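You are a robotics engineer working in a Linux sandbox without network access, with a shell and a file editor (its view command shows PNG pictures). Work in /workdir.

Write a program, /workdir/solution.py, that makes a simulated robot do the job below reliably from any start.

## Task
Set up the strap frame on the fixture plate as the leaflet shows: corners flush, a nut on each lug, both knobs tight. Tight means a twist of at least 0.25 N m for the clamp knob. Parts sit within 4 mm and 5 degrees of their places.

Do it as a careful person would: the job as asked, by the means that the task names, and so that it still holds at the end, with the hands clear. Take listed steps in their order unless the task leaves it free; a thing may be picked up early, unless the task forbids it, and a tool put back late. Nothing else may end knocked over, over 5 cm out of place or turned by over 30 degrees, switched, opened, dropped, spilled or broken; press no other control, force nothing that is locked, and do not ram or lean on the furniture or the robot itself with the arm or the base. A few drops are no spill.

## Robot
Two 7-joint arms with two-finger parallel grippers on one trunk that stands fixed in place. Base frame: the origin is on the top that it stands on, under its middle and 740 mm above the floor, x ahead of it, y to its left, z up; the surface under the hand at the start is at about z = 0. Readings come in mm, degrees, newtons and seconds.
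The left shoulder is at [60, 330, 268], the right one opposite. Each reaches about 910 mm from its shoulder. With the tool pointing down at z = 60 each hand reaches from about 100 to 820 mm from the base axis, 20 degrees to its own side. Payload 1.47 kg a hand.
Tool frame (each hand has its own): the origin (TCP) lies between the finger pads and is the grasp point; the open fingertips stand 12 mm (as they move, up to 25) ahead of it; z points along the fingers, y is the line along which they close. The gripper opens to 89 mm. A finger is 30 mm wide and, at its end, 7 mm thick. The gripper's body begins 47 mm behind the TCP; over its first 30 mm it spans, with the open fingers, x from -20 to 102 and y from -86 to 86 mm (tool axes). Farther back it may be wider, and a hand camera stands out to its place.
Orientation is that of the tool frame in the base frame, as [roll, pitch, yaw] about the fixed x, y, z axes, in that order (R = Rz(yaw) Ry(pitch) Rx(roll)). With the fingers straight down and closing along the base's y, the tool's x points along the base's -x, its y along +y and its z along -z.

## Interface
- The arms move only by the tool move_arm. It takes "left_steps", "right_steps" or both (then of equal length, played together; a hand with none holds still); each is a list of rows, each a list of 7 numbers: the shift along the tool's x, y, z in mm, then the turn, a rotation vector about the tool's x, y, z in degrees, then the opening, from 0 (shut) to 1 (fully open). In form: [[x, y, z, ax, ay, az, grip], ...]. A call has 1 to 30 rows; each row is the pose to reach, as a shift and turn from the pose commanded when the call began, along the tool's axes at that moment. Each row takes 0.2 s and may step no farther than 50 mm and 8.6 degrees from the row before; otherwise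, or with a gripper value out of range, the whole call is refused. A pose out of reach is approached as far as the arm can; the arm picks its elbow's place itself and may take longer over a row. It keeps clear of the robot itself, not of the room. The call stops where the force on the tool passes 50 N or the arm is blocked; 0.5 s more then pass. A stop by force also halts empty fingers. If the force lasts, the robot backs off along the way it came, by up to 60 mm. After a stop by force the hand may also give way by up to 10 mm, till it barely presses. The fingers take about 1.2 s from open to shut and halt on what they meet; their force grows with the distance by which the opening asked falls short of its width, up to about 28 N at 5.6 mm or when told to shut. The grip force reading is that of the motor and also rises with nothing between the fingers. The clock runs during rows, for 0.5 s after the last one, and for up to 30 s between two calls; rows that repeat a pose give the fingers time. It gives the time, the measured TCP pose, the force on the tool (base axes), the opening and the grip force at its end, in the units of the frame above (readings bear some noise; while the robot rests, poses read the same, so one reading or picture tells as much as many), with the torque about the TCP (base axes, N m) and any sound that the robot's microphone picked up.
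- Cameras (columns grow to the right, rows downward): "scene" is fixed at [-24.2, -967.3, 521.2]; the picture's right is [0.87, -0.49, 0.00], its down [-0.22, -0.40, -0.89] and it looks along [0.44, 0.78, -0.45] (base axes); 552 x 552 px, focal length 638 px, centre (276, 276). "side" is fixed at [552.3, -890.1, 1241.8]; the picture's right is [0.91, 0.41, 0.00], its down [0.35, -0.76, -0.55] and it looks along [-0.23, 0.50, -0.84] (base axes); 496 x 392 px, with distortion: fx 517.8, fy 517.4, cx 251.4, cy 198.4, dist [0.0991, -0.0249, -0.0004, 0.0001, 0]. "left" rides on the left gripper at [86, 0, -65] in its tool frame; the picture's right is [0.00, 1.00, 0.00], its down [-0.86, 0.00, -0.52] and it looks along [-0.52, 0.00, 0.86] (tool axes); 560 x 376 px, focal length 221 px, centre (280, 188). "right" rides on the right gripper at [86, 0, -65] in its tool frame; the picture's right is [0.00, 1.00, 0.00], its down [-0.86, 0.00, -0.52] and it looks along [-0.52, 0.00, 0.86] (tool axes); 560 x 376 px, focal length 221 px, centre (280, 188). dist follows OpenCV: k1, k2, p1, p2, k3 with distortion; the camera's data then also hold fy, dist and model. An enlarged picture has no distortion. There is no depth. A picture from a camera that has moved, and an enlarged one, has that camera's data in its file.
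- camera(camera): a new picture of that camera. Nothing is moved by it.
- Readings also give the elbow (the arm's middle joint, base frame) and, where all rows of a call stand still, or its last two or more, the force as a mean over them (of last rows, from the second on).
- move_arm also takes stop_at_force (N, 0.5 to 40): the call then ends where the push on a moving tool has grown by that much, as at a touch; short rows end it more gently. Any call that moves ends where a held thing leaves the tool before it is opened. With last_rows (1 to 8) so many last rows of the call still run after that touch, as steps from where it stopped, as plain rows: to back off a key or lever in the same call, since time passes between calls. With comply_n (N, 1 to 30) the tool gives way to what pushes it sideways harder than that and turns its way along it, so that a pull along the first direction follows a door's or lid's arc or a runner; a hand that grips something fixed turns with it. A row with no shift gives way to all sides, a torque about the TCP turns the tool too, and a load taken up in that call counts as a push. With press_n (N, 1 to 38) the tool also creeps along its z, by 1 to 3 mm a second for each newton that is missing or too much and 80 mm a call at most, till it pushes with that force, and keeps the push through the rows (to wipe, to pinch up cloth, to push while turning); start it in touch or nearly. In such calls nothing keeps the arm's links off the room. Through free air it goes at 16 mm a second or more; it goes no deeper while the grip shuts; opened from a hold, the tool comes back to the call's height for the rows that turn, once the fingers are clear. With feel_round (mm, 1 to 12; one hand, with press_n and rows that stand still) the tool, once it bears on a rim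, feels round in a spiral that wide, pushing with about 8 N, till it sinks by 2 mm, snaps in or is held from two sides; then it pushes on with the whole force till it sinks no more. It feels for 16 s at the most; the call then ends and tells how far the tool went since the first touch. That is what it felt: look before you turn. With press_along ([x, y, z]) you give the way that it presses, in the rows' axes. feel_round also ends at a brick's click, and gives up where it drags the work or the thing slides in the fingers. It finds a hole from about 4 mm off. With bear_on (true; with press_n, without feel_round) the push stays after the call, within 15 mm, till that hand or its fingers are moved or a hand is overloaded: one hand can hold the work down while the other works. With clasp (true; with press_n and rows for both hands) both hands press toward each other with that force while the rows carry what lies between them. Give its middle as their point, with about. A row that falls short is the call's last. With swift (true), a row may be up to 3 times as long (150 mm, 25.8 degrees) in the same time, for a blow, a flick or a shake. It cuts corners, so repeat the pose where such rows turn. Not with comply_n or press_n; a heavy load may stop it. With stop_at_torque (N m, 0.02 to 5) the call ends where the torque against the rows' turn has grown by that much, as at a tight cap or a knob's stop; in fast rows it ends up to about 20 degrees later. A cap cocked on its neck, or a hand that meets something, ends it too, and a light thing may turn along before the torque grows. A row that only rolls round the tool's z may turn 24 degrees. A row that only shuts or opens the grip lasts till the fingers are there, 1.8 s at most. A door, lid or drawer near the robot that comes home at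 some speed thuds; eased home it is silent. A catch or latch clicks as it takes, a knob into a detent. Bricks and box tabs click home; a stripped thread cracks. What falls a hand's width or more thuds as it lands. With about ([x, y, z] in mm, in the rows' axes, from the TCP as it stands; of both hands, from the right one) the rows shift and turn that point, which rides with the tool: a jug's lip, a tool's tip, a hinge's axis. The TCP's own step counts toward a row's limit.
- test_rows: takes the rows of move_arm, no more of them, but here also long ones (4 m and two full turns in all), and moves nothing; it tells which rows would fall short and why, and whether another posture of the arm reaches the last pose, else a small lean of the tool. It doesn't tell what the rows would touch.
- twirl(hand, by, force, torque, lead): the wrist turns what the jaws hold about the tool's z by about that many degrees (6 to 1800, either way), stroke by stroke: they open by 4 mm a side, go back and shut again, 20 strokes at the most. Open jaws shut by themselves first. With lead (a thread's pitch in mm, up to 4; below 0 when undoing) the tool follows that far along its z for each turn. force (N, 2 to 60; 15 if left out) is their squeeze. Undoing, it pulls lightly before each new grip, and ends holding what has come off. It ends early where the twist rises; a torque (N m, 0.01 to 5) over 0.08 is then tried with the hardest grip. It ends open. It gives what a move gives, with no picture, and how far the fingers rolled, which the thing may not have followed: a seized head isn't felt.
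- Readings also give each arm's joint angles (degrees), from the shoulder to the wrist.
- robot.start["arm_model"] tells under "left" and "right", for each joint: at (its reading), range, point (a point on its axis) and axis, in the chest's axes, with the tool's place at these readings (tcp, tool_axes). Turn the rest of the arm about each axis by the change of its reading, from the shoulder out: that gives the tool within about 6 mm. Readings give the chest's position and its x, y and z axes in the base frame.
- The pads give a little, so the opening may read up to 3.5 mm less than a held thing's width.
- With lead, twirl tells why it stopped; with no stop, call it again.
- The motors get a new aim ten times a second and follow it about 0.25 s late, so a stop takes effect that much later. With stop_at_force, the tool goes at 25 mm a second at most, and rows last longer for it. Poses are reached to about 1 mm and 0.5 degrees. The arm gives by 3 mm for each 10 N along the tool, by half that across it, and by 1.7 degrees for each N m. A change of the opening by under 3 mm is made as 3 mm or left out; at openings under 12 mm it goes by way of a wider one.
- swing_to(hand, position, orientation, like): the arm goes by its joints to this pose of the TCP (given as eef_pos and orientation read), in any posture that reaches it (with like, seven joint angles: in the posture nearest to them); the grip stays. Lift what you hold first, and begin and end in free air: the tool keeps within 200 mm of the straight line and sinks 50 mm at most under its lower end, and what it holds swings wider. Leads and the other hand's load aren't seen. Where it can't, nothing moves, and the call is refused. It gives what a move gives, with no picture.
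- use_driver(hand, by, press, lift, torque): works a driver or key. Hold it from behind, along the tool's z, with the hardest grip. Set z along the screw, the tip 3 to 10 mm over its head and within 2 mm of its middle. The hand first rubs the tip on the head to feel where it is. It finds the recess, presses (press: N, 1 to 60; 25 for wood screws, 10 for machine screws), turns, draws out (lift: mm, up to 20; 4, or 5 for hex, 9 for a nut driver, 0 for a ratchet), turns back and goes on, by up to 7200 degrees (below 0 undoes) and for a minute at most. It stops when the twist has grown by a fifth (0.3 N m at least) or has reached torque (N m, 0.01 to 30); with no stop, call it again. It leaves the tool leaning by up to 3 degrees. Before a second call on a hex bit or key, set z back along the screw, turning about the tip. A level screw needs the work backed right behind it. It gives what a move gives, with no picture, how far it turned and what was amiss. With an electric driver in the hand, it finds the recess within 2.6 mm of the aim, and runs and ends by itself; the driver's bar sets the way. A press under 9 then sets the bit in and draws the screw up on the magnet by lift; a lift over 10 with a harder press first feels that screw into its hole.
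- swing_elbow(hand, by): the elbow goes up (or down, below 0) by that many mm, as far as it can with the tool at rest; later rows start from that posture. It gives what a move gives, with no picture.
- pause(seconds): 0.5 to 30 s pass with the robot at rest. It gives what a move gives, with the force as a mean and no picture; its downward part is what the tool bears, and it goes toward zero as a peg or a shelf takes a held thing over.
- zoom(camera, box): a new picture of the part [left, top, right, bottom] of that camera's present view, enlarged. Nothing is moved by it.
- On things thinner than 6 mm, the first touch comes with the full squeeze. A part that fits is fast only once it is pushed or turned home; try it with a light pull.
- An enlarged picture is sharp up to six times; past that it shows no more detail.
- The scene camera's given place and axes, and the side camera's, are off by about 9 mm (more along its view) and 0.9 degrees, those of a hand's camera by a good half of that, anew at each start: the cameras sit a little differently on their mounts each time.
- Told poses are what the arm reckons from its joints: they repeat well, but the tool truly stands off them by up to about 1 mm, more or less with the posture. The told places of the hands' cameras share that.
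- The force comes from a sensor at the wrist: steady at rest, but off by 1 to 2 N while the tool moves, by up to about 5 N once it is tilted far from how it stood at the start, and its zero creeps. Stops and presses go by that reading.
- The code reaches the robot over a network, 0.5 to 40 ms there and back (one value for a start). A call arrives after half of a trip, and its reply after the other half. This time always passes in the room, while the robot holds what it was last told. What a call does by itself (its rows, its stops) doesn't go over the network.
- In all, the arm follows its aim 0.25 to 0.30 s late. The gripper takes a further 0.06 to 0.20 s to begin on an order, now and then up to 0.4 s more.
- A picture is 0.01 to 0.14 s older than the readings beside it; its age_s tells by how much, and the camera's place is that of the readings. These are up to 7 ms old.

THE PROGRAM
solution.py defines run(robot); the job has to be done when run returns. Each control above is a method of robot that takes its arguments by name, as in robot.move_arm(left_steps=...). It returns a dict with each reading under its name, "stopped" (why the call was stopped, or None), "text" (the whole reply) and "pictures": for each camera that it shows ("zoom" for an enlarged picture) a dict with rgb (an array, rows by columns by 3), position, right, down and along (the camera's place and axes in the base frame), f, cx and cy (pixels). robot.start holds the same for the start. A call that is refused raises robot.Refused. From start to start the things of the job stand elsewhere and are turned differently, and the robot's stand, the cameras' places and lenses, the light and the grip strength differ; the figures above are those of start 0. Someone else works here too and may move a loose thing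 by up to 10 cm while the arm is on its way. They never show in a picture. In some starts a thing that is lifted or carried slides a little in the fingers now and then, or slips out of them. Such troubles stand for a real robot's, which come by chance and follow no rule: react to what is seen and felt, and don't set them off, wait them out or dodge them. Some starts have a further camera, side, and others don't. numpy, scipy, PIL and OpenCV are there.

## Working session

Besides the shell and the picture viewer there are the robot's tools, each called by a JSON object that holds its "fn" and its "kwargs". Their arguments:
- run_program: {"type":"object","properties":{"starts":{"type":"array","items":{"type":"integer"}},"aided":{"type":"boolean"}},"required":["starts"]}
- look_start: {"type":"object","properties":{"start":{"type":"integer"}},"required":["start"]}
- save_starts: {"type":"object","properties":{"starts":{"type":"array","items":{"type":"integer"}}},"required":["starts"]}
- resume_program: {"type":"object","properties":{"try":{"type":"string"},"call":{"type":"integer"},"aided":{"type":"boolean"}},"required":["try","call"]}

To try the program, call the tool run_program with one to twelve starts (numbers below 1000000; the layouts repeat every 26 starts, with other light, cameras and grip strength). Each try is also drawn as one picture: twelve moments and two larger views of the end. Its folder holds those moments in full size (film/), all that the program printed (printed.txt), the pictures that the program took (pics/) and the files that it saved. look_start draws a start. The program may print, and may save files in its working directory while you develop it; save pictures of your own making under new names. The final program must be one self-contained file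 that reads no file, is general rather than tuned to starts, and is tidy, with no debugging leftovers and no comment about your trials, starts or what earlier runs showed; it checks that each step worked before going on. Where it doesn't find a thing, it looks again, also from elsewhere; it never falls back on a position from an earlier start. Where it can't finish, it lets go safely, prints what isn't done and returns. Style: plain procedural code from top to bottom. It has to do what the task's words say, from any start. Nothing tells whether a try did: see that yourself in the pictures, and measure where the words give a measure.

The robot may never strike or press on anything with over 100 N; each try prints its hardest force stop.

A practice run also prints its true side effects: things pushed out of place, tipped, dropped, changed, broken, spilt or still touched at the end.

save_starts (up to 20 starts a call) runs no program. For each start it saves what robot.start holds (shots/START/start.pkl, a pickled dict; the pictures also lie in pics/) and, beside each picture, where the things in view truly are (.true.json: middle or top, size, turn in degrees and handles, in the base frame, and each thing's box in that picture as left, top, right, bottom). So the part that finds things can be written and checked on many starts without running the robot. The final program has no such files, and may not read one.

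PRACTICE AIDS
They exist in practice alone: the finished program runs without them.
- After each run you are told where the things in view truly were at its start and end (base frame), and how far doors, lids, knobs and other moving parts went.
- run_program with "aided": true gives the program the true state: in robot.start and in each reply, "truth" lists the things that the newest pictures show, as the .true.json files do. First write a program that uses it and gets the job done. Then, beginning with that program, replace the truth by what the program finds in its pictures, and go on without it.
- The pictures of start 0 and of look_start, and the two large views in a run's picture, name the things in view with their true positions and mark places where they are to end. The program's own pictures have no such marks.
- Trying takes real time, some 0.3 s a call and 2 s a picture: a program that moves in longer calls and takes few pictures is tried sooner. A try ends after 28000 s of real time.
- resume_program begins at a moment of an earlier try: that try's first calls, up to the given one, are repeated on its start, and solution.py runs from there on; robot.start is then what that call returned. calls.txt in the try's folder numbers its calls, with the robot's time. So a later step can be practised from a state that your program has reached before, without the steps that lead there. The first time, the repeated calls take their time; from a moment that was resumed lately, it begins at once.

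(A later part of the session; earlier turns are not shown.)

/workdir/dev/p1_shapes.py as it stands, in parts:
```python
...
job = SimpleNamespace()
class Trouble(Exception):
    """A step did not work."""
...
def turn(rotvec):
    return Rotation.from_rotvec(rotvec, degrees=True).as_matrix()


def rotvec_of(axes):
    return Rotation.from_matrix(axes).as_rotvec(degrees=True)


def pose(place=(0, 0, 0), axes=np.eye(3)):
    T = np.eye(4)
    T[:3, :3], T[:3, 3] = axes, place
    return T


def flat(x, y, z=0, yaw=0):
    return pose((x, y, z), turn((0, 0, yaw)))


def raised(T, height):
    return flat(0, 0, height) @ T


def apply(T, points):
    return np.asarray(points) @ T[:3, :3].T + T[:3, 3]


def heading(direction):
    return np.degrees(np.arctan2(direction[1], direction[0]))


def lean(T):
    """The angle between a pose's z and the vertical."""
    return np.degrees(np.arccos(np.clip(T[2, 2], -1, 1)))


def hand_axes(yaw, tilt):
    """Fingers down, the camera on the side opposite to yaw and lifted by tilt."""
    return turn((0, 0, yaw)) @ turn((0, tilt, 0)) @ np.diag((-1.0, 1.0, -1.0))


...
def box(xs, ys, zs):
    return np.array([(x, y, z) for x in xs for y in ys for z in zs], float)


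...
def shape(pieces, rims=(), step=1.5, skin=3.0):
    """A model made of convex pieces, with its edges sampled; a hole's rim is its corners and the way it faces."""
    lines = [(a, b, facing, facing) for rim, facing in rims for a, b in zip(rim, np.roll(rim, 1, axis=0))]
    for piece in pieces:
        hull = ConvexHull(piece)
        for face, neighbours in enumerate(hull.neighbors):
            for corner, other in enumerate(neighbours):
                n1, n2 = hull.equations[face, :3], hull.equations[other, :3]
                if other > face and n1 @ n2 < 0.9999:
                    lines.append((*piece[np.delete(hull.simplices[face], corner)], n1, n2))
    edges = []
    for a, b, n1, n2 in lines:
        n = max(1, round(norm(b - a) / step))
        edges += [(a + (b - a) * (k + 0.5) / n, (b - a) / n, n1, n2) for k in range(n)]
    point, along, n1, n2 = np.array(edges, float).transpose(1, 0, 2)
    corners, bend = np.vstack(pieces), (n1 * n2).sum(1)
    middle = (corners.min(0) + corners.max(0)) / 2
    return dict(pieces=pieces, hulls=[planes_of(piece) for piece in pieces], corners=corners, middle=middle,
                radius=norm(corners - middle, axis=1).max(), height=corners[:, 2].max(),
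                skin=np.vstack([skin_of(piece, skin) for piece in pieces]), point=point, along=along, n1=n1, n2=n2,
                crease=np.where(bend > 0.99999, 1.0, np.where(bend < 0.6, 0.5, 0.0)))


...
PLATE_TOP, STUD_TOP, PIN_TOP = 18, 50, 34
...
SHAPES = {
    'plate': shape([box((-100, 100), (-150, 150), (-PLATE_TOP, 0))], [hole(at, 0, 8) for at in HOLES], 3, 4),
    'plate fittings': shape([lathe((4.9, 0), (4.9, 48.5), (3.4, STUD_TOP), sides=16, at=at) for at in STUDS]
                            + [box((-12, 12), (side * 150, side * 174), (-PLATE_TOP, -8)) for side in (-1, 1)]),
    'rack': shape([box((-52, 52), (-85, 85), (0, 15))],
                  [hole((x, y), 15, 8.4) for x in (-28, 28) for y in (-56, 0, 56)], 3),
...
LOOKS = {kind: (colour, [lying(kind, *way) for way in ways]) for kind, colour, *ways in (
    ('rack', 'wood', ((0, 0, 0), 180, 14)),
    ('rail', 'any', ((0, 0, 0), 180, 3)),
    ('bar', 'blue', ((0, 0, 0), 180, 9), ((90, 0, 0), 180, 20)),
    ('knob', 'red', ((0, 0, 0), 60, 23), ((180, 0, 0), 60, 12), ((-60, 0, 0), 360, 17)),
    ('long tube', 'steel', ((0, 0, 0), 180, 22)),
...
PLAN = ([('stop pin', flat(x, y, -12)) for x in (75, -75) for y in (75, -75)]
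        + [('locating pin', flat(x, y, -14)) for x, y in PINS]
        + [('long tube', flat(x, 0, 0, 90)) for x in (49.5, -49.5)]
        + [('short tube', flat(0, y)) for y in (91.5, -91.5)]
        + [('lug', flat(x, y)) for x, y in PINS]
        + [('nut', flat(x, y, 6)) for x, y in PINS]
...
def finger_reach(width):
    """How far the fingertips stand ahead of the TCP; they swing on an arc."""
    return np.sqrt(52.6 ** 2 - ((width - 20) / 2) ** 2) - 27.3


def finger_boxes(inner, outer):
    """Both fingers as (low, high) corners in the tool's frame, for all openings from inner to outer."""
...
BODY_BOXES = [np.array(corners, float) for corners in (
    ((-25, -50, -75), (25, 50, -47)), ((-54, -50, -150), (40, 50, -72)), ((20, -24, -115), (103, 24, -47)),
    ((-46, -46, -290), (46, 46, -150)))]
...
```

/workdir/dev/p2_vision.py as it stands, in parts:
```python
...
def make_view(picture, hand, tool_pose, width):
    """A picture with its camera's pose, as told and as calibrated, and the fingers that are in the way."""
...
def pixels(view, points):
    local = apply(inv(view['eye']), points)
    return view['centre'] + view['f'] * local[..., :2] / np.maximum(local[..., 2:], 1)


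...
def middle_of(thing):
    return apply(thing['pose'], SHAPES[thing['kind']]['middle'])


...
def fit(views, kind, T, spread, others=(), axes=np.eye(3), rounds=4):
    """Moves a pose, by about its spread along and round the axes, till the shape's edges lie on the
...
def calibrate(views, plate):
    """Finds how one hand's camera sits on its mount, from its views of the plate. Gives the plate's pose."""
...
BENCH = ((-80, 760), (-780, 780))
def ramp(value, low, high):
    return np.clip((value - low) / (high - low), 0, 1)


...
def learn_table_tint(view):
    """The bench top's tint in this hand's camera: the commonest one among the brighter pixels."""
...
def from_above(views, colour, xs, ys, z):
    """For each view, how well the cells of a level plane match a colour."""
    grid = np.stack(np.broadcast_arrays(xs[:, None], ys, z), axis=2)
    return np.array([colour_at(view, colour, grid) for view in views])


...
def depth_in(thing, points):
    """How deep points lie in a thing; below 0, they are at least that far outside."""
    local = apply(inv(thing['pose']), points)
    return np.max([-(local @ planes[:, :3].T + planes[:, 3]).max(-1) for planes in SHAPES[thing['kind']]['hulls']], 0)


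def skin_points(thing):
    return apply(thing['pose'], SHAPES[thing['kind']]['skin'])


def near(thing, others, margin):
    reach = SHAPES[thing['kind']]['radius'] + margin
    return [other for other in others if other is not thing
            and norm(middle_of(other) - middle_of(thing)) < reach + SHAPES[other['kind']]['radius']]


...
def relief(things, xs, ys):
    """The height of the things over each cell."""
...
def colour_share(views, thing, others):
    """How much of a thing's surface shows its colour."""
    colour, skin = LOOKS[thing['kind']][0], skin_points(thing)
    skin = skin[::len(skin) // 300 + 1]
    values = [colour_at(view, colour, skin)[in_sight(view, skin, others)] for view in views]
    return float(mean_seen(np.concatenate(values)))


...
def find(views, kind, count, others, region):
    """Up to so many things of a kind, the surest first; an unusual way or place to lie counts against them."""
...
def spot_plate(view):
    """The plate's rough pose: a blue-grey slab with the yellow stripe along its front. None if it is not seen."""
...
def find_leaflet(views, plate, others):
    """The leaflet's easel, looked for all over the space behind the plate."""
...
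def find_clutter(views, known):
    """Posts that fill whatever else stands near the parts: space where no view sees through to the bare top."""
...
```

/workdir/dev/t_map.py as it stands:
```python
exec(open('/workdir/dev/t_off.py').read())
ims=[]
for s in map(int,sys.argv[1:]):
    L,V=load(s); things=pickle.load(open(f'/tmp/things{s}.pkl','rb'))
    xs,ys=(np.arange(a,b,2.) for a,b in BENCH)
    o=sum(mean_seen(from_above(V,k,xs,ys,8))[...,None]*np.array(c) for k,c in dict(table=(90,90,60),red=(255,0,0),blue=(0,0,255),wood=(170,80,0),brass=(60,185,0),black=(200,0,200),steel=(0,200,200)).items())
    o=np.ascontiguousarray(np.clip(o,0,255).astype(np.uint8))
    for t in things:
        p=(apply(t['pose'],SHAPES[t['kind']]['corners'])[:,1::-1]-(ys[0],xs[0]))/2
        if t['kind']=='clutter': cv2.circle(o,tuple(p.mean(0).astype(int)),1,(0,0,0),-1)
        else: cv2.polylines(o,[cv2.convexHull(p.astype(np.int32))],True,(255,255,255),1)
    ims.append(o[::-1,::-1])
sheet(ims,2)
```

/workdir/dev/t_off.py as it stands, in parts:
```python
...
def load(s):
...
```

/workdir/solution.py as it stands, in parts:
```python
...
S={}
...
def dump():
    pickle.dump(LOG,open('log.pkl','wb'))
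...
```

View /workdir/m1.png

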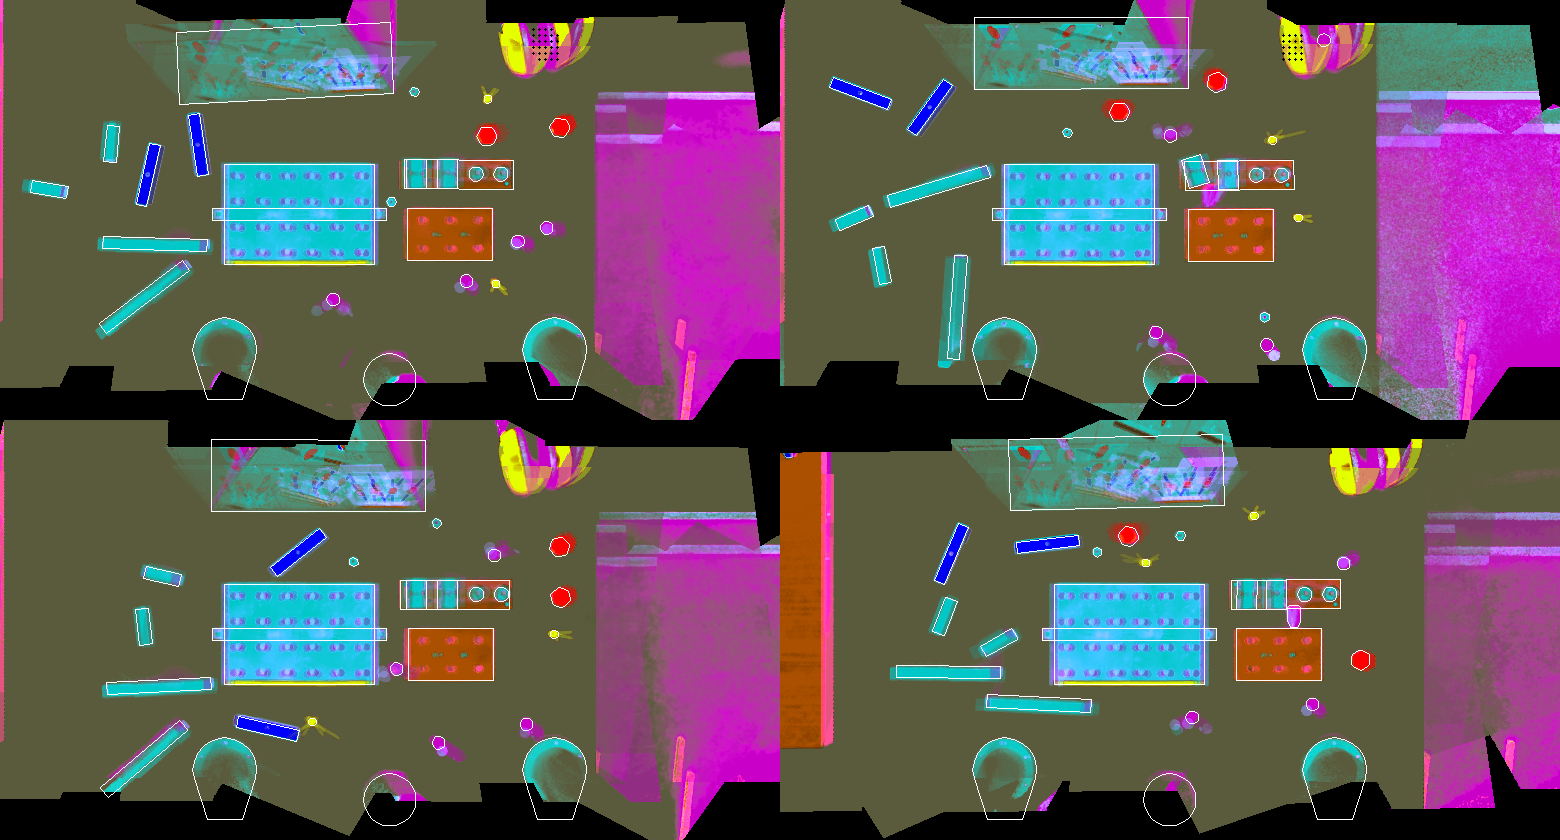

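```bash
cd /workdir
cat > dev/p3_arm.py <<'E'


# ---------------------------------------------------------------- the arms' reach and room

SIDES = {'left': 1, 'right': -1}
FULL_OPENING = 89
HIGH = 150


def chain(hand, angles):
    """For rows of joint angles: the tool's poses, and a point and the axis of each joint."""
    model, n = job.robot.start['arm_model'][hand], len(angles)
    axes, place = np.tile(np.eye(3), (n, 1, 1)), np.tile(job.robot.start['chest position'], (n, 1))
    points, hinges = [], []
    for point, hinge, change in zip(np.array(model['point']), np.array(model['axis']), (angles - model['at']).T):
        points.append(axes @ point + place)
        hinges.append(axes @ hinge)
        axes = axes @ turn(np.outer(change, hinge / norm(hinge)))
        place = points[-1] - axes @ point
    poses = np.tile(np.eye(4), (n, 1, 1))
    poses[:, :3, :3], poses[:, :3, 3] = axes @ np.transpose(model['tool_axes']), axes @ model['tcp'] + place
    return poses, np.stack(points, 1), np.stack(hinges, 1)


def shoulder(hand):
    return np.add(job.robot.start['chest position'], job.robot.start['arm_model'][hand]['point'][0])


def postures(hand, poses, seeds=None):
    """Joint angles with the elbow up for tool poses, and how far each keeps from its ends (below 0: out of reach)."""
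    model, poses = job.robot.start['arm_model'][hand], np.array(poses)
    low, high = (np.array(model['range']) + (4, -4)).T
    angles = seeds
    if seeds is None:
        angles = np.tile((0.0, -10, 0, 50, 0, 60, 0), (len(poses), 1))
        angles[:, 0] = heading((poses[:, :3, 3] - 150 * poses[:, :3, 2] - shoulder(hand)).T) * model['axis'][0][2]
        reached, _, hinges = chain(hand, angles)
        have, want = reached[:, :3, 1], poses[:, :3, 1]
        angles[:, 6] = heading(((have * want).sum(1), (np.cross(have, want) * hinges[:, 6]).sum(1)))
    for k in range(45):
        reached, points, hinges = chain(hand, angles)
        miss = np.hstack([(poses - reached)[:, :3, 3] / 300,
                          np.radians(rotvec_of(poses[:, :3, :3] @ reached[:, :3, :3].transpose(0, 2, 1)))])
        rates = np.concatenate([np.cross(hinges, reached[:, None, :3, 3] - points) / 300, hinges], 2)
        solve = rates @ inv(rates.transpose(0, 2, 1) @ rates + 1e-3 * np.eye(6))
        ease = 0.3 * (np.clip(angles, low + 15, high - 15) - angles) - angles * (0, 0, 0.15, 0, 0.05, 0, 0)
        ease = np.radians(ease) * (k < 35)
        step = np.degrees(np.einsum('nij,nj->ni', solve, miss - np.einsum('nij,ni->nj', rates, ease)) + ease)
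        angles = np.clip(angles + step / np.maximum(1, np.abs(step).max(1, keepdims=True) / 15), low, high)
    room = np.minimum(angles - low, high - angles).min(1)
    return angles, np.where((norm(miss, axis=1) < 0.003) & links_clear(points), room, -1)


def links_clear(points):
    """Whether the forearm and the wrist keep off the bench and the leaflet."""
    links = np.concatenate([np.linspace(points[:, 3], points[:, 4], 6), points[None, :, 6]])
    clear = (links[..., 2] > 110).all(0)
    for thing in job.things:
        if thing['kind'] == 'leaflet':
            clear &= (depth_in(thing, links) < -65).all(0)
    return clear


def obstacles(*left_out):
    return np.vstack([skin_points(thing) for thing in job.things if not any(thing is other for other in left_out)])


def clearance(T, boxes, points):
    """The least distance of boxes that ride on a pose from the bench and from the points."""
    boxes = np.array(boxes)
    middles, halves = boxes.mean(1), (boxes[:, 1] - boxes[:, 0]) / 2
    least = min(30, (apply(T, middles)[:, 2] - halves @ np.abs(T[2, :3])).min())
    local = apply(inv(T), points)
    local = local[((local > boxes.min((0, 1)) - least) & (local < boxes.max((0, 1)) + least)).all(1)]
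    for middle, half in zip(middles, halves):
        outside = np.maximum(np.abs(local - middle) - half, 0)
        least = min(least, np.sqrt((outside ** 2).sum(1).min(initial=1e6)))
    return least


def hand_boxes(hand):
    """The hand as it is now, with what it holds."""
    width = job.reading[hand + '_grip_width']
    boxes = finger_boxes(width, width) + BODY_BOXES
    if job.held:
        corners = apply(job.held['in_hand'], SHAPES[job.held['kind']]['corners'])
        boxes.append((corners.min(0), corners.max(0)))
    return boxes


# ---------------------------------------------------------------- moving

def call(control, **arguments):
    reply = getattr(job.robot, control)(**arguments)
    job.reading.update(reply)
    return reply


def tool(hand):
    axes = Rotation.from_euler('xyz', job.reading[hand + '_orientation'], degrees=True).as_matrix()
    return pose(job.reading[hand + '_eef_pos'], axes)


def apart(A, B):
    """The distance and the angle between two poses."""
    return norm(A[:3, 3] - B[:3, 3]), norm(rotvec_of(A[:3, :3] @ B[:3, :3].T))


def rows_through(hand, poses, step=45):
    rows, last = [], job.aim[hand]
    for T in poses:
        shift, twist = (T - last)[:3, 3], rotvec_of(T[:3, :3] @ last[:3, :3].T)
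        n = int(max(norm(shift) / step, norm(twist) / 8)) + 1
        for part in np.arange(1, n + 1) / n:
            row = inv(job.aim[hand]) @ pose(last[:3, 3] + part * shift, turn(part * twist) @ last[:3, :3])
            rows.append([*row[:3, 3], *rotvec_of(row[:3, :3]), job.opening[hand] / FULL_OPENING])
        last = T
    return {hand + '_steps': np.array(rows).tolist()}


def settle(hand, T, reply):
    """Notes where a move has left the hand and checks that it still has its load. Tells whether it got there."""
    distance, angle = apart(tool(hand), T)
    arrived = not reply['stopped'] and distance < 2.5 and angle < 2
    job.aim[hand] = T if arrived else tool(hand)
    if job.held:
        job.held['pose'] = tool(hand) @ job.held['in_hand']
        if job.reading[hand + '_grip_width'] < job.held['width'] - 4.5 or 'left the' in str(reply['stopped']):
            lost, job.held = job.held, None
            lost['sure'] = 0
            raise Trouble(f"the {lost['kind']} has slipped out of the fingers")
    return arrived


def move(hand, *poses, step=45, **options):
    return settle(hand, poses[-1], call('move_arm', **rows_through(hand, poses, step), **options))


def feel(hand, T, force):
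    """Goes slowly to a pose, or till the hand or its load touches something."""
    return move(hand, T, step=max(2.5, apart(job.aim[hand], T)[0] / 25), stop_at_force=force)


def set_grip(hand, width):
    job.opening[hand] = min(width, FULL_OPENING)
    move(hand, job.aim[hand])


def swing(hand, T, angles):
    orientation = Rotation.from_matrix(T[:3, :3]).as_euler('xyz', degrees=True)
    reply = call('swing_to', hand=hand, position=T[:3, 3].tolist(), orientation=orientation.tolist(),
                 like=angles.tolist())
    call('pause', seconds=0.5)
    return settle(hand, T, reply)


def swing_along(hand, route, points):
    """Swings through poses if the whole way is clear. Tells whether the hand got there."""
    ends, room = postures(hand, route)
    if room.min() < 0:
        return False
    last, legs, boxes = np.array(job.reading[hand + '_joint angles']), [], hand_boxes(hand)
    for T, end in zip(route, ends):
        n = int(abs(end[0] - last[0]) / 65) + 1
        path = np.linspace(last, end, 12 * n + 1)
        poses, joints, _ = chain(hand, path)
        gaps = [clearance(P, boxes, points) for P in poses]
        if min(gaps) < min(22, gaps[0] - 3, gaps[-1] - 3) or min(gaps) <= 0 < gaps[0] or not links_clear(joints).all():
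            return False
        legs += list(zip(poses[12:-1:12], path[12:-1:12])) + [(T, end)]
        last = end
    try:
        return all(swing(hand, T, angles) for T, angles in legs)
    except job.robot.Refused:
        return False


def travel(hand, T):
    """Takes a hand through free air to a pose: directly, or by a higher and wider way."""
    def aloft(P, height):
        out = P[:2, 3] - shoulder(hand)[:2]
        place = shoulder(hand)[:2] + out / norm(out) * np.clip(norm(out), 300, 560)
        return pose((*place, max(height, P[2, 3])), P[:3, :3])

    def midway(height):
        out = T[:2, 3] + tool(hand)[:2, 3] - 2 * shoulder(hand)[:2]
        return pose((*shoulder(hand)[:2] + 380 * out / norm(out), height), hand_axes(heading(out) + 180, 0))

    points = obstacles(job.held)
    for route in (lambda: [T], lambda: [aloft(T, 240), T], lambda: [aloft(tool(hand), 240), T],
                  lambda: [aloft(tool(hand), 260), aloft(T, 260), T], lambda: [midway(330), T],
                  lambda: [aloft(tool(hand), 360), aloft(T, 360), T],
                  lambda: [aloft(tool(hand), 330), midway(380), aloft(T, 330), T]):
        if swing_along(hand, route(), points):
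            return True
    return False


def overhead(T):
    """The pose in free air from which a hand comes down to T."""
    rise, back = max(0, HIGH - T[2, 3]), -T[:2, 2]
    return flat(*back * 0.6 * rise * min(1, 0.5 / max(norm(back), 0.01)), rise) @ T


def rise(hand):
    """Straight up off the work, then on into free air."""
    T = job.aim[hand]
    if T[2, 3] < HIGH - 3:
        move(hand, raised(T, min(50, HIGH - T[2, 3])), overhead(T), step=25)


def park(hand):
    rise(hand)
    set_grip(hand, 0)
    side = SIDES[hand]
    if not travel(hand, pose(shoulder(hand) + (80, side * 290, 80), hand_axes(-10 * side, 0))):
        raise Trouble(f'the {hand} arm has no way to its rest')


def use(hand):
    """Gives this hand the bench; the other one waits at its side."""
    for other in job.out - {hand}:
        park(other)
    job.out = {hand}


# ---------------------------------------------------------------- looking

def zoom(hand, corners):
    return job.robot.zoom(camera=hand, box=[float(value) for value in corners])['pictures']['zoom']


def view_of(hand, picture):
    return make_view(picture, hand, tool(hand), job.reading[hand + '_grip_width'])


def wide_view(hand):
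    return view_of(hand, zoom(hand, (0, 0, *job.lens[hand]['size'])))


def panorama(hand):
    """The whole view at twice the size, joined from four enlarged pictures."""
    wide, (w, h) = wide_view(hand)['rgb'], job.lens[hand]['size'] // 2
    corners = [(x, y) for y in (0, h) for x in (0, w)]
    pictures = [zoom(hand, (x, y, x + w, y + h)) for x, y in corners]
    tiles = [cv2.convertScaleAbs(picture['rgb'], alpha=wide[y:y + h, x:x + w].mean() / picture['rgb'].mean())
             for picture, (x, y) in zip(pictures, corners)]
    return view_of(hand, dict(pictures[0], rgb=np.vstack([np.hstack(tiles[:2]), np.hstack(tiles[2:])])))


def close_view(hand, thing, margin=8):
    """An enlarged picture of a thing and the margin round it."""
    lens = dict(job.lens[hand], eye=tool(hand) @ job.lens[hand]['mount'] @ job.camera_fix[hand])
    corners = apply(thing['pose'], SHAPES[thing['kind']]['corners'])
    uv = pixels(lens, box(*np.transpose([corners.min(0) - margin, corners.max(0) + margin])))
    low, high = np.clip(uv.min(0), 0, lens['size']), np.clip(uv.max(0), 0, lens['size'])
    half = lens['size'] / 2 * np.clip(((high - low) / lens['size']).max(), 0.2, 1)
    middle = np.clip((low + high) / 2, half, lens['size'] - half)
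    return view_of(hand, zoom(hand, (*middle - half, *middle + half)))


def look_from(hand, eye, yaw, tilt):
    """Brings the camera to a place, or to the nearest one that it can take. Tells whether it got there."""
    out = np.subtract(eye[:2], shoulder(hand)[:2])
    poses, points = [], obstacles()
    for lift, least in ((0, 250), (0, 330), (70, 330)):
        for aside in (0, 20, -20, 40, -40):
            axes = hand_axes(yaw + aside, tilt)
            place = (*shoulder(hand)[:2] + out / norm(out) * max(norm(out), least), eye[2] + lift)
            poses.append(pose(place - axes @ job.lens[hand]['mount'][:3, 3], axes))
    usable = [T for T, room in zip(poses, postures(hand, poses)[1])
              if room > 6 and T[2, 3] > 120 and clearance(T, hand_boxes(hand), points) > 25]
    return any(travel(hand, T) for T in usable[:3])


def look_round(hand, point, distance, take, stops=((45, 25), (140, 5), (225, 22), (310, 5))):
    """Views of a point from several sides."""
    use(hand)
    rise(hand)
    set_grip(hand, 0)
    views = []
    for side, tilt in stops:
        yaw = heading(point - shoulder(hand)) + side
        if look_from(hand, point - distance * hand_axes(yaw, tilt) @ (-0.42, 0, 0.91), yaw, tilt):
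            views.append(take(hand))
    return views


def look_over_side(hand, aside=0):
    """Views of this hand's half of the bench."""
    use(hand)
    rise(hand)
    set_grip(hand, 0)
    views, middle = [], job.things[0]['pose'][1, 3]
    for x, y, yaw, tilt in ((300, 170, 0, 38), (300, 470, 0, 38), (450, 440, 180, 27), (400, 160, 180, 27)):
        if look_from(hand, (x, middle + SIDES[hand] * (y - aside), 400), yaw + aside, tilt):
            views.append(panorama(hand))
    return views
E
cat > dev/p4_job.py <<'E'


# ---------------------------------------------------------------- taking stock

def loose(kind):
    return [thing for thing in job.things if thing['kind'] == kind and 'place' not in thing]


def all_but(*left_out):
    return [thing for thing in job.things if not any(thing is other for other in left_out)]


def get_ready(robot):
    job.__dict__.update(robot=robot, reading=dict(robot.start), held=None, out=set(SIDES), refused=[], bare=None,
                        camera_fix={hand: np.eye(4) for hand in SIDES}, opening=dict.fromkeys(SIDES, 0),
                        table_tint={}, plate={}, lens={}, things=[dict(kind='stand', pose=flat(0, 0))])
    job.aim = {hand: tool(hand) for hand in SIDES}
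    for hand in SIDES:
        view = view_of(hand, robot.start['pictures'][hand])
        job.lens[hand] = dict(f=view['f'], centre=view['centre'], size=view['size'],
                              mount=inv(tool(hand)) @ view['told'])
        job.things.append(dict(kind='column', pose=flat(*shoulder(hand)[:2])))
    for hand in SIDES:
        move(hand, raised(job.aim[hand], max(1, 330 - job.aim[hand][2, 3])))


def find_plate():
    for hand, eye, yaw in (('left', (330, 20, 480), 0), ('right', (330, -150, 480), -20),
                           ('left', (400, 250, 480), 180), ('right', (400, -250, 480), 180)):
        use(hand)
        if look_from(hand, eye, yaw, 25):
            view = wide_view(hand)
            learn_table_tint(view)
            plate = spot_plate(view)
            if plate is not None:
                job.things[:0] = [dict(kind=kind, pose=plate) for kind in ('plate', 'plate fittings')]
                return
    raise Trouble('the fixture plate is not to be seen')


def first_survey():
    """Calibrates both cameras on the plate and finds what stands on the bench."""
    views = []
    for hand in sorted(SIDES, key=lambda hand: hand not in job.out):
        plate = job.things[0]['pose']
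        far = look_over_side(hand)
        if not far:
            raise Trouble(f'the {hand} camera cannot be brought over the bench')
        learn_table_tint(far[0])
        if not views:
            job.things += find_leaflet(far, plate, job.things)
        job.plate[hand] = calibrate(look_round(hand, plate[:3, 3], 215, wide_view) + far, plate)
        job.things[0]['pose'] = job.things[1]['pose'] = np.mean(list(job.plate.values()), axis=0)
        views += far
    job.things = [thing for thing in job.things if thing['kind'] != 'leaflet']
    job.things += find_leaflet(views, job.things[0]['pose'], job.things)
    for kind in ('rack', 'rail'):
        job.things += find(views, kind, 1, job.things, BENCH)
    take_stock(views)


def take_stock(views):
    """Finds all parts that are not fitted yet."""
    parts = [kind for kind in LOOKS if kind in GRIPS]
    job.things = [thing for thing in job.things if 'place' in thing or thing['kind'] not in parts + ['clutter']]
    for kind in parts:
        count = sum(step[0] == kind for step in PLAN) - sum(thing['kind'] == kind for thing in job.things)
        if count:
            job.things += find(views, kind, count, job.things, BENCH)
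    job.things += find_clutter(views, job.things)
    xs, ys = (np.arange(low, high, 5.0) for low, high in BENCH)
    job.bare = np.nan_to_num(from_above(views, 'table', xs, ys, 0)).max(0) > 0.5


def survey(aside):
    hands = sorted(SIDES, key=lambda hand: hand not in job.out)
    take_stock([view for hand in hands for view in look_over_side(hand, aside)])


def nearest_hand(point):
    return min(SIDES, key=lambda hand: abs(norm((point - shoulder(hand))[:2]) - 380) - 80 * (hand in job.out))


def look_for(thing, reach):
    """Looks round a thing's last place, and drops it from the list if it is not within reach of there."""
    point = np.array((*middle_of(thing)[:2], 10))
    job.things = all_but(thing)
    views = look_round(nearest_hand(point), point, 200 + 0.6 * reach, panorama)
    if views:
        region = np.add.outer(point[:2], np.array((-1, 1)) * (reach + SHAPES[thing['kind']]['radius']))
        job.things += [dict(found, checked=True) for found in find(views, thing['kind'], 1, job.things, region)
                       if found['sure'] > 0.4]


def choose(kind):
    """The easiest loose part of a kind. Doubtful ones get a closer look, missing ones a new survey."""
    for aside in (35, -35, 0, None):
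        for _ in range(6):
            if not loose(kind):
                break
            thing = max(loose(kind), key=lambda thing: min(thing['sure'], 0.6) + 0.01 * thing['sure']
                        - lean(thing['pose']) / 500 - 0.2 * thing.get('failures', 0))
            if thing['sure'] > 0 and (thing.get('checked') or thing['sure'] > 0.5 and lean(thing['pose']) < 1):
                return thing
            look_for(thing, 40 if thing['sure'] else 170)
        if aside is not None:
            survey(aside)
    raise Trouble(f'no {kind} is to be found')


# ---------------------------------------------------------------- planning a grip

# For each kind: the turn from its y to the line on which the fingers close, its width there, the height of
# the point that they take, how far that point may lie off the middle, and how far the tips reach past it.
GRIPS = {
    'stop pin': (0, 25, 28, 0, (11, 7, 4)),
    'locating pin': (0, 8, 29, 0, (11, 6, 2.5)),
    'long tube': (0, 25, 12.5, 66, (7, 2)),
    'short tube': (0, 25, 12.5, 15, (7, 2)),
    'lug': (90, 58, 3, 0, (2,)),
    'nut': (0, 17, 4.5, 0, (3.2, 1.5)),
    'bar': (0, 22, 5, 36, (3.6, 1.5)),
    'washer': (0, 28, 2.3, 0, (5, 1.6)),
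    'knob': (0, 35.5, 20, 0, (9, 4)),
}


def grips(kind):
    """Tool poses in a kind's own frame, each with its cost, the best first."""
    yaw, width, height, off, depths = GRIPS[kind]
    found = []
    for tilt in (0, 12, -12, 24, -24, 34, -34, 45, -45, 55, 65):
        for along in {off * k / 3 for k in range(-3, 4)}:
            for depth in depths:
                for shift in (0, 5, -5, 9, -9):
                    T = flat(along, 0, height) @ pose(axes=hand_axes(yaw, tilt))
                    cost = abs(tilt) / 12 + abs(along) / 18 + 1.5 * (1 - depth / depths[0]) + abs(shift) / 8
                    found.append((cost, T @ flat(-shift, 0, depth - finger_reach(width))))
    return sorted(found, key=lambda grip: grip[0])


def twins(kind, T):
    """The poses in which a kind looks the same as in T."""
    period = LOOKS[kind][1][0][1]
    if period == 1 and lean(T) % 180 > 5:
        T = T @ flat(0, 0, 0, heading(T[2, :2]))
    return [T @ flat(0, 0, 0, yaw) for yaw in range(0, 360, max(period, 15))]


def roomy(poses, grip, width, points):
    """Of a thing's poses, those at which the hand has room: (cost, pose, opening of the fingers)."""
    found = []
    for T in poses:
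        at = T @ grip
        if abs(at[2, 1]) < 0.3 and at[2, 2] < -0.35:
            for cost, gap in ((0, 7), (0.6, 3.5)):
                fingers = np.array(finger_boxes(width, width + 2 * gap))
                fingers[:2, 1, 2] -= 1
                for P in (at, raised(at, 12), raised(at, 30), raised(at, 50), overhead(at)):
                    finger_room = clearance(P, fingers, points)
                    body_room = clearance(P, BODY_BOXES, points) if finger_room >= 1.5 else 0
                    if body_room < 5:
                        break
                    cost += 0.5 / finger_room + 2 * (1 / body_room - 1 / 30)
                else:
                    found.append((cost, T, width + 2 * gap))
                    break
    return found


def reachable(hand, options, grip):
    """The best of these options that the arm can come down to, with the arm's strain added to its cost."""
    options = [option for option in options if not any(
        who == hand and np.less(apart(option[1] @ grip, P), (12, 10)).all() for who, P in job.refused)]
    if not options:
        return None
    poses = [T @ grip for _, T, _ in options]
    above, room_above = postures(hand, [overhead(P) for P in poses])
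    below, room = postures(hand, poses, above)
    room = np.minimum(room, room_above)
    strain = ramp(room, 25, 5) + np.abs(above[:, 6]) / 900 + np.abs(below[:, [2, 4]]).sum(1) / 120
    costs = np.where(room > 3, strain + [option[0] for option in options], np.inf)
    return (costs.min(), *options[costs.argmin()][1:]) if np.isfinite(costs.min()) else None


def around(points, place, reach=330):
    return points[norm(points[:, :2] - place[:2], axis=1) < reach]


def plan_move(thing, goals, candidates):
    """The best hand and grip to take a thing and set it at one of the goal poses. None if there is none."""
    kind, points, best = thing['kind'], obstacles(thing), None
    width, starts = GRIPS[kind][1], twins(kind, thing['pose'])
    here, there = around(points, middle_of(thing)), around(points, goals[0][:3, 3])
    for cost, grip in candidates:
        if best and cost > best['cost'] - 1.5:
            break
        picks = roomy(starts, grip, width, here)
        places = picks and roomy(goals, grip, width, there)
        for hand in SIDES:
            pick = places and reachable(hand, picks, grip)
            place = pick and reachable(hand, places, grip)
            if place:
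                total = cost + pick[0] + place[0] + 0.2 * (hand not in job.out)
                if not best or total < best['cost']:
                    best = dict(cost=total, hand=hand, grip=grip, start=pick[1], opening=pick[2],
                                goal=place[1], release=place[2])
    return best


def free_spots(thing):
    """Bare places on the bench that are handy for the arms, the best first."""
    xs, ys = (np.arange(low, high, 5.0) for low, high in BENCH)
    room = 5 * cv2.distanceTransform((job.bare & (relief(all_but(thing), xs, ys) == 0)).astype(np.uint8),
                                     cv2.DIST_L2, 5)
    reaches = [np.hypot(xs[:, None] - shoulder(hand)[0], ys - shoulder(hand)[1]) for hand in SIDES]
    worth = (np.minimum(room, SHAPES[thing['kind']]['radius'] + 50) - 0.05 * np.hypot(
        xs[:, None] - middle_of(thing)[0], ys - middle_of(thing)[1]) - 0.5 * np.maximum(290 - np.min(reaches, 0), 0)
        - 0.5 * np.maximum(np.min(reaches, 0) - 560, 0)).astype(np.float32)
    worth[room < 35] = -np.inf
    for _ in range(5):
        i, j = np.unravel_index(worth.argmax(), worth.shape)
        if np.isfinite(worth[i, j]):
            yield xs[i], ys[j]
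        cv2.circle(worth, (int(j), int(i)), 16, -np.inf, -1)


def rests_at(thing, spot, way):
    """The poses in which a thing can lie at a spot, clear of all else."""
    corners, points = SHAPES[thing['kind']]['corners'], around(obstacles(thing), spot)
    bounds = [(corners.min(0), corners.max(0))]
    poses = [flat(*spot, 0, yaw) @ way[0] for yaw in range(0, 360, 15)]
    return [T for T in poses if clearance(raised(T, 30), bounds, points + (0, 0, 30)) > 18]


def plan_set_down(thing, candidates):
    """A way to set a thing on the bench where it is easier to take: upright, or at least nearer to that."""
    for way in LOOKS[thing['kind']][1]:
        if lean(way[0]) < max(1, lean(thing['pose']) - 30):
            for spot in free_spots(thing):
                goals = rests_at(thing, spot, way)
                plan = goals and plan_move(thing, goals, candidates)
                if plan:
                    return plan
    return None


# ---------------------------------------------------------------- taking and setting down

def come_over(hand, T):
    """Brings a hand into free air over a pose, and makes sure that it can go down to it."""
    use(hand)
    rise(hand)
    if not (travel(hand, overhead(T))
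            and 'short' not in job.robot.test_rows(**rows_through(hand, [raised(T, 50), T]))['text']):
        job.refused.append((hand, T))
        raise Trouble(f'the {hand} arm does not reach there')


def sight(hand, thing, spread):
    """Corrects a lying thing's pose from a new picture."""
    view = close_view(hand, thing, 6 + spread)
    sway = min(15, 70 * spread / SHAPES[thing['kind']]['radius'])
    T, share = fit([view], thing['kind'], thing['pose'], (spread, spread, 0, 0, 0, sway), all_but(thing))
    if share < 0.3 or colour_share([view], dict(thing, pose=T), all_but(thing)) < 0.15:
        thing['sure'] = 0
        raise Trouble(f"the {thing['kind']} is not where it was")
    correction = T @ inv(thing['pose'])
    thing['pose'] = T
    return correction


def take(thing, plan):
    """Grips a thing as planned and lifts it."""
    hand, kind, start = plan['hand'], thing['kind'], plan['start']
    width, round_ = GRIPS[kind][1], LOOKS[kind][1][0][1] == 1 and lean(start) < 5
    come_over(hand, start @ plan['grip'])
    set_grip(hand, max(plan['opening'], 45))
    for spread in (5, 2):
        moved = sight(hand, thing, spread) @ start
        start = pose(moved[:3, 3], (start if round_ else moved)[:3, :3])
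        if spread > 2:
            top = apply(start, SHAPES[kind]['corners'])[:, 2].max()
            at = start @ plan['grip']
            move(hand, raised(at, np.clip(top + 38 - at[2, 3], 25, 70)))
    at = start @ plan['grip']
    job.opening[hand] = plan['opening']
    move(hand, raised(at, job.aim[hand][2, 3] - at[2, 3]), raised(at, job.aim[hand][2, 3] - at[2, 3]))
    feel(hand, at, 4)
    if tool(hand)[2, 3] - at[2, 3] > 2.5:
        thing['sure'] = 0
        raise Trouble(f'the fingers met something on their way down to the {kind}')
    set_grip(hand, 0)
    if not -4.5 < job.reading[hand + '_grip_width'] - width < 3:
        set_grip(hand, plan['opening'])
        thing['sure'] = 0
        raise Trouble(f'the fingers did not close on the {kind}')
    thing.update(in_hand=squared(inv(tool(hand)) @ start, kind), width=width)
    job.held = thing
    rise(hand)


def squared(in_hand, kind):
    """A thing's pose in the hand once the pads have centred it and turned it flat to them."""
    yaw, _, height = GRIPS[kind][:3]
    line = in_hand[:3, :3] @ turn((0, 0, yaw))[:, 1]
    T = in_hand.copy()
    T[:3, :3] = turn(np.degrees(np.cross(line, (0, np.sign(line[1]), 0)))) @ T[:3, :3]
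    T[:3, 3] += apply(in_hand, (0, 0, height)) * (1, 0, 1) - apply(T, (0, 0, height))
    return T


def check_hold(hand):
    """Looks at how the load sits in the fingers."""
    thing, at = job.held, tool(hand)
    view, size = close_view(hand, thing, 10), SHAPES[thing['kind']]['radius']
    T, share = fit([view], thing['kind'], thing['pose'], (0.5, 1, 0.3, 0.3, 0.3, 0.3), all_but(thing), at[:3, :3], 2)
    slid, better = fit([view], thing['kind'], T, (6, 0.3, 8, 0, min(15, 500 / size), 0), all_but(thing), at[:3, :3], 5)
    if better > share + 0.12:
        T = slid
    thing.update(pose=T, in_hand=inv(at) @ T)


def let_go(hand, opening):
    thing, job.held = job.held, None
    set_grip(hand, opening)
    rise(hand)
    return thing


def set_down(plan):
    """Sets the load on the bench."""
    hand, thing = plan['hand'], job.held
    come_over(hand, plan['goal'] @ inv(thing['in_hand']))
    check_hold(hand)
    at = plan['goal'] @ inv(thing['in_hand'])
    move(hand, raised(at, 50), raised(at, 10), step=25)
    feel(hand, raised(at, -4), 3)
    thing.update(pose=raised(thing['pose'], (plan['goal'] - thing['pose'])[2, 3]), sure=0.4, checked=False)
    let_go(hand, plan['release'])


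# ---------------------------------------------------------------- fitting the parts

# How far over its seat a part meets what guides it.
LEAD_IN = {'stop pin': 12, 'locating pin': 14, 'long tube': 30, 'short tube': 25, 'lug': PIN_TOP,
           'nut': PIN_TOP - 6, 'bar': STUD_TOP - 25, 'washer': STUD_TOP - 35, 'knob': STUD_TOP - 40}
TIGHT = 0.4


def plate_here(hand):
    """The plate's pose as this hand sees it from where it is; that takes out the arm's own error."""
    T, share = fit([wide_view(hand)], 'plate', job.plate[hand], (2, 2, 1.5, 0.3, 0.3, 0.4), job.things[1:], rounds=2)
    return T if share > 0.4 else job.plate[hand]


def seat(plan, place):
    """Lowers the load into its place on the plate."""
    hand, thing = plan['hand'], job.held
    kind, place = thing['kind'], inv(job.things[0]['pose']) @ plan['goal']
    lead = LEAD_IN[kind]
    come_over(hand, raised(plan['goal'], lead) @ inv(thing['in_hand']))
    plate = plate_here(hand)
    for attempt in range(4):
        check_hold(hand)
        at = plate @ place @ inv(thing['in_hand'])
        move(hand, raised(at, lead + 5), step=25)
        miss = (at - tool(hand))[:2, 3]
        at_aim = flat(*miss * (norm(miss) > 0.4)) @ at
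        feel(hand, raised(at_aim, -2), 8)
        if kind == 'knob':
            return screw_down(hand, at)
        if tool(hand)[2, 3] - at[2, 3] > lead - 3:
            move(hand, job.aim[hand], press_n=12, feel_round=4, press_along=(-job.aim[hand][2, :3]).tolist())
        if tool(hand)[2, 3] - at[2, 3] < 2.5:
            return None
        move(hand, raised(at, lead + 12))
    raise Trouble(f'the {kind} does not go into its place')


def screw_down(hand, at):
    """Runs the knob down its stud till it is tight."""
    job.held['pose'] = at @ job.held['in_hand']
    knob, job.held = job.held, None
    for _ in range(5):
        reply = call('twirl', hand=hand, by=1800, force=25, torque=TIGHT, lead=1.5)
        job.aim[hand] = tool(hand)
        if tool(hand)[2, 3] - at[2, 3] < 1.5:
            break
    job.held = knob


def in_place(hand, thing, goal):
    """Whether a picture shows a part sitting at its goal."""
    seen = dict(thing, pose=goal)
    view, size = close_view(hand, seen), SHAPES[thing['kind']]['radius']
    sway = 30 if thing['kind'] == 'knob' else min(10, 200 / size)
    T, share = fit([view], thing['kind'], goal, (3, 3, 0, 0, 0, sway), all_but(thing))
    distance, angle = apart(T, goal)
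    thing['pose'] = T
    return share > 0.3 and distance < 3 and (angle < 4 or LOOKS[thing['kind']][1][0][1] == 1 or thing['kind'] == 'knob')


def try_part(kind, place):
    """One go at a step: it fits the part, or sets it or a neighbour where it is easier to take."""
    thing = choose(kind)
    candidates = grips(kind)
    direct = [(cost, grip) for cost, grip in candidates
              if -grip[2, 2] > 0.8 and (kind != 'knob' or norm(grip[:2, 3]) < 0.1 and -grip[2, 2] > 0.999)]
    plan = plan_move(thing, twins(kind, job.things[0]['pose'] @ place), direct)
    if plan:
        take(thing, plan)
        seat(plan, place)
        let_go(plan['hand'], plan['release'])
        if not in_place(plan['hand'], thing, job.plate[plan['hand']] @ inv(job.things[0]['pose']) @ plan['goal']):
            thing['sure'] = 0
            raise Trouble(f'the {kind} does not sit in its place')
        thing.update(place=place, pose=plan['goal'])
        return True
    neighbours = [other for other in near(thing, job.things, 25) if other['kind'] in GRIPS and 'place' not in other]
    for mover in [thing] + sorted(neighbours, key=lambda other: -depth_in(other, skin_points(thing)).max()):
        plan = plan_set_down(mover, grips(mover['kind']))
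        if plan:
            take(mover, plan)
            set_down(plan)
            return False
    thing.update(failures=thing.get('failures', 0) + 1, sure=0.4, checked=False)
    raise Trouble(f'there is no way to grip the {kind}')


def free_hand():
    """Sets down what the hand still holds."""
    thing, (hand,) = job.held, job.out
    rise(hand)
    for spot in free_spots(thing):
        grip = inv(thing['in_hand'])
        ways = [way for way in LOOKS[thing['kind']][1]]
        for way in ways:
            goals = rests_at(thing, spot, way)
            best = reachable(hand, roomy(goals, grip, thing['width'], around(obstacles(thing), spot)), grip)
            if best:
                return set_down(dict(hand=hand, goal=best[1], release=best[2]))
    feel(hand, raised(job.aim[hand], -job.aim[hand][2, 3]), 3)
    let_go(hand, thing['width'] + 12)['sure'] = 0


def fit_part(kind, place):
    why = 'it was set aside too often'
    for _ in range(12):
        try:
            if job.held:
                free_hand()
            if try_part(kind, place):
                return
        except (Trouble, job.robot.Refused) as trouble:
            why = trouble
            print(f'Trying again: {why}.')
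    raise Trouble(why)


def run(robot):
    done = 0
    try:
        get_ready(robot)
        find_plate()
        first_survey()
        for kind, place in PLAN:
            fit_part(kind, place)
            done += 1
        print('The frame is set up.')
    except (Trouble, robot.Refused) as trouble:
        print(f"Stopped: {trouble}. Not fitted: {', '.join(kind for kind, _ in PLAN[done:])}.")
    for hand in job.out:
        park(hand)
E
cat > dev/debug.py <<'E'


# ======== dev only
import time as _time, pickle as _pickle, os as _os, traceback as _tb
np.set_printoptions(suppress=True, linewidth=200, precision=1)
_D = dict(n=0, t0=_time.time(), k=0, depth=0)
def say(*a):
    print('%4d %5.0f' % (_D['n'], _time.time() - _D['t0']), *a, file=open('say.txt', 'a'))
def _P(T):
    if T is None: return None
    return '[%.1f %.1f %.1f|y%.1f L%.1f]' % (*T[:3, 3], heading(T[:, 1]) - 90, min(lean(T), 180 - lean(T)))
def _keep(tag, obj):
    _D['k'] += 1
    _os.makedirs('d', exist_ok=True)
    _pickle.dump(obj, open('d/%03d_%s.pkl' % (_D['k'], tag), 'wb'))
    return _D['k']
def _slim(views): return [dict(v, cache={}) for v in views]
def _state(): return {k: v for k, v in job.__dict__.items() if k not in ('robot', 'reading')}
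class _Spy:
    def __init__(s, robot): s.r, s.start, s.Refused = robot, robot.start, robot.Refused
    def __getattr__(s, name):
        def f(**kw):
            _D['n'] += 1
            try: r = getattr(s.r, name)(**kw)
            except s.Refused as x:
                say('   REFUSED', name, x); raise
            h = kw.get('hand') or ('left' if 'left_steps' in kw else 'right')
            if name == 'test_rows' and 'short' in r['text']: say('   test_rows', r['text'][:300])
            if name in ('move_arm', 'swing_to', 'twirl'):
                opt = {k: v for k, v in kw.items() if not k.endswith('steps') and k not in ('hand', 'position', 'orientation', 'like')}
                say('     ', name[:5], h[0], np.array(r[h + '_eef_pos']), 'F', np.array(r[h + '_contact_force']), 'w', r[h + '_grip_width'], r[h + '_grip_force'], 't%.0f' % r['t'], opt or '', r['stopped'] or '',
                    np.round(np.array(r[h + '_joint angles']) - kw['like']) if 'like' in kw and np.abs(np.array(r[h + '_joint angles']) - kw['like']).max() > 12 else '')
                if name == 'twirl' or 'feel_round' in kw: say('   TEXT', [l for l in r['text'].split('\n') if not l.startswith(('left_', 'right_', 'chest', 't:'))], r[h + '_moment'], r[h + '_joint angles'])
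            return r
        return f
def _wrap(name, after=None, before=None):
    f = globals()[name]
    def g(*a, **kw):
        if before: before(*a, **kw)
        r = f(*a, **kw)
        if after: after(r, *a, **kw)
        return r
    globals()[name] = g
def _fit_after(r, views, kind, T, spread, others=(), axes=np.eye(3), rounds=4):
    import sys
    who = sys._getframe(2).f_code.co_name
    if who in ('sight', 'check_hold', 'plate_here', 'in_place', 'locate_guide', 'verify'):
        m = SHAPES[kind]['middle']
        k = _keep(who, dict(views=_slim(views), kind=kind, T0=T, T=r[0], spread=spread, others=[o for o in others if o['kind'] != 'clutter'], axes=axes, share=r[1], tint=job.table_tint))
        say('   fit', k, who, kind, 'share %.2f' % r[1], 'd', axes.T @ (apply(r[0], m) - apply(T, m)), axes.T @ rotvec_of(r[0][:3, :3] @ T[:3, :3].T))
_wrap('fit', _fit_after)
_wrap('calibrate', lambda r, v, p: say('calibrate', len(v), _P(r), job.camera_fix[v[0]['hand']][:3, 3], _keep('cal', dict(views=_slim(v), plate=p))))
_wrap('take_stock', lambda r, v: say('stock', _keep('stock', dict(views=_slim(v), job=_state(), start={k: x for k, x in job.robot.start.items() if k != 'pictures'})), *['%s %.2f %s;' % (t['kind'], t.get('sure', 1), _P(t['pose'])) for t in job.things if t['kind'] in LOOKS and 'place' not in t], sum(t['kind'] == 'clutter' for t in job.things)))
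def _find_after(r, views, kind, count, others, region):
    if region is not BENCH:
        say('find', kind, len(views), ['%.2f %s' % (t['sure'], _P(t['pose'])) for t in r], _keep('find', dict(views=_slim(views), kind=kind, others=others, region=region, found=r, job=_state())))
_wrap('find', _find_after)
_wrap('plan_move', lambda r, t, g, c: say('plan', t['kind'], _P(t['pose']), '->', _P(g[0]), r and '%s cost %.1f pick %s place %s open %.0f/%.0f' % (r['hand'], r['cost'], _P(r['start'] @ r['grip']), _P(r['goal'] @ r['grip']), r['opening'], r['release'])))
_wrap('fit_part', before=lambda k, p: (say('STEP', k, p[:2, 3], _keep('step', _state()))))
_wrap('travel', lambda r, h, T: r or say('   NO ROUTE', h, _P(T)))
_init = Trouble.__init__
Trouble.__init__ = lambda s, *a: (say('TROUBLE', *a), _init(s, *a))[1]
_run = run
def run(robot):
    try: _run(_Spy(robot))
    except Exception:
        say(_tb.format_exc()); raise
    say('END')
E
cat > dev/build.sh <<'E'
#!/bin/bash
cd /workdir/dev; cat p1_shapes.py p2_vision.py p3_arm.py p4_job.py > ../solution.py
[ "$1" = final ] || cat debug.py >> ../solution.py
python -c "import ast;ast.parse(open('/workdir/solution.py').read())" && wc -l ../solution.py
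E
chmod +x dev/build.sh; sed -i "s/skin=np.vstack(\[skin_of(piece, skin) for piece in pieces\]), point/skin=np.vstack([skin_of(piece, skin) for piece in pieces] + [point[(bend < 0.6)]]),\n                point/" dev/p1_shapes.py; dev/build.sh
```

```text
1451 ../solution.py
```

{"fn": "run_program", "kwargs": {"starts": [2]}}

```text
start 2: the program ran to its end; ended at 264 s after 219 calls; force stops 0; side effects: none; picture: runs/011_start2/film.png
truly, at the start (base frame, mm): stop pin middle [217.0, -360.0, 21.0], turned 127.0 degrees; stop pin middle [104.0, -518.0, 21.0], turned 0.0 degrees; stop pin middle [357.0, -595.0, 21.0], turned 90.0 degrees; stop pin middle [184.0, -169.0, 21.0], turned -10.0 degrees; locating pin middle [141.0, -217.0, 24.0], turned -128.0 degrees; strap lug middle [411.0, -352.0, 18.0], turned -90.0 degrees; weld nut middle [533.0, -534.0, 5.0], turned -142.0 degrees; long frame tube middle [324.0, 361.0, 13.0], turned -2.0 degrees; short frame tube middle [493.0, 237.0, 13.0], turned -27.0 degrees; clamp bar middle [479.0, 83.0, 5.0], turned -85.0 degrees; thick washer middle [411.0, -472.0, 18.0], turned -90.0 degrees; locating pin middle [530.0, -223.0, 24.0], turned -178.0 degrees; strap lug middle [411.0, -414.0, 18.0], turned -90.0 degrees; weld nut middle [485.0, -211.0, 5.0], turned 123.0 degrees; long frame tube middle [346.0, 166.0, 13.0], turned -14.0 degrees; short frame tube middle [506.0, -37.0, 13.0], turned -177.0 degrees
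truly, at the end (base frame, mm): stop pin middle [217.0, -360.0, 21.0], turned 127.0 degrees; stop pin middle [104.0, -518.0, 21.0], turned 0.0 degrees; stop pin middle [357.0, -595.0, 21.0], turned 90.0 degrees; stop pin middle [184.0, -169.0, 21.0], turned -10.0 degrees; locating pin middle [141.0, -217.0, 24.0], turned -128.0 degrees; strap lug middle [411.0, -352.0, 18.0], turned -90.0 degrees; weld nut middle [533.0, -534.0, 5.0], turned -142.0 degrees; long frame tube middle [324.0, 361.0, 13.0], turned -2.0 degrees; short frame tube middle [493.0, 237.0, 13.0], turned -27.0 degrees; clamp bar middle [479.0, 83.0, 5.0], turned -85.0 degrees; thick washer middle [411.0, -472.0, 18.0], turned -90.0 degrees; locating pin middle [530.0, -223.0, 24.0], turned -178.0 degrees; strap lug middle [411.0, -414.0, 18.0], turned -90.0 degrees; weld nut middle [485.0, -211.0, 5.0], turned 123.0 degrees; long frame tube middle [346.0, 166.0, 13.0], turned -14.0 degrees; short frame tube middle [506.0, -37.0, 13.0], turned -177.0 degrees
Trying again: the left arm does not reach there.
Trying again: the left arm does not reach there.
Trying again: the left arm does not reach there.
Trying again: the left arm does not reach there.
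Trying again: the left arm does not reach there.
Trying again: the left arm does not reach there.
Trying again: the left arm does not reach there.
Trying again: the left arm does not reach there.
Trying again: the left arm does not reach there.
Trying again: the left arm does not reach there.
Trying again: the left arm does not reach there.
Trying again: the left arm does not reach there.
Stopped: the left arm does not reach there. Not fitted: stop pin, stop pin, stop pin, stop pin, locating pin, locating pin, long tube, long tube, short tube, short tube, lug, lug, nut, nut, bar, bar, washer, washer, knob, knob.
```

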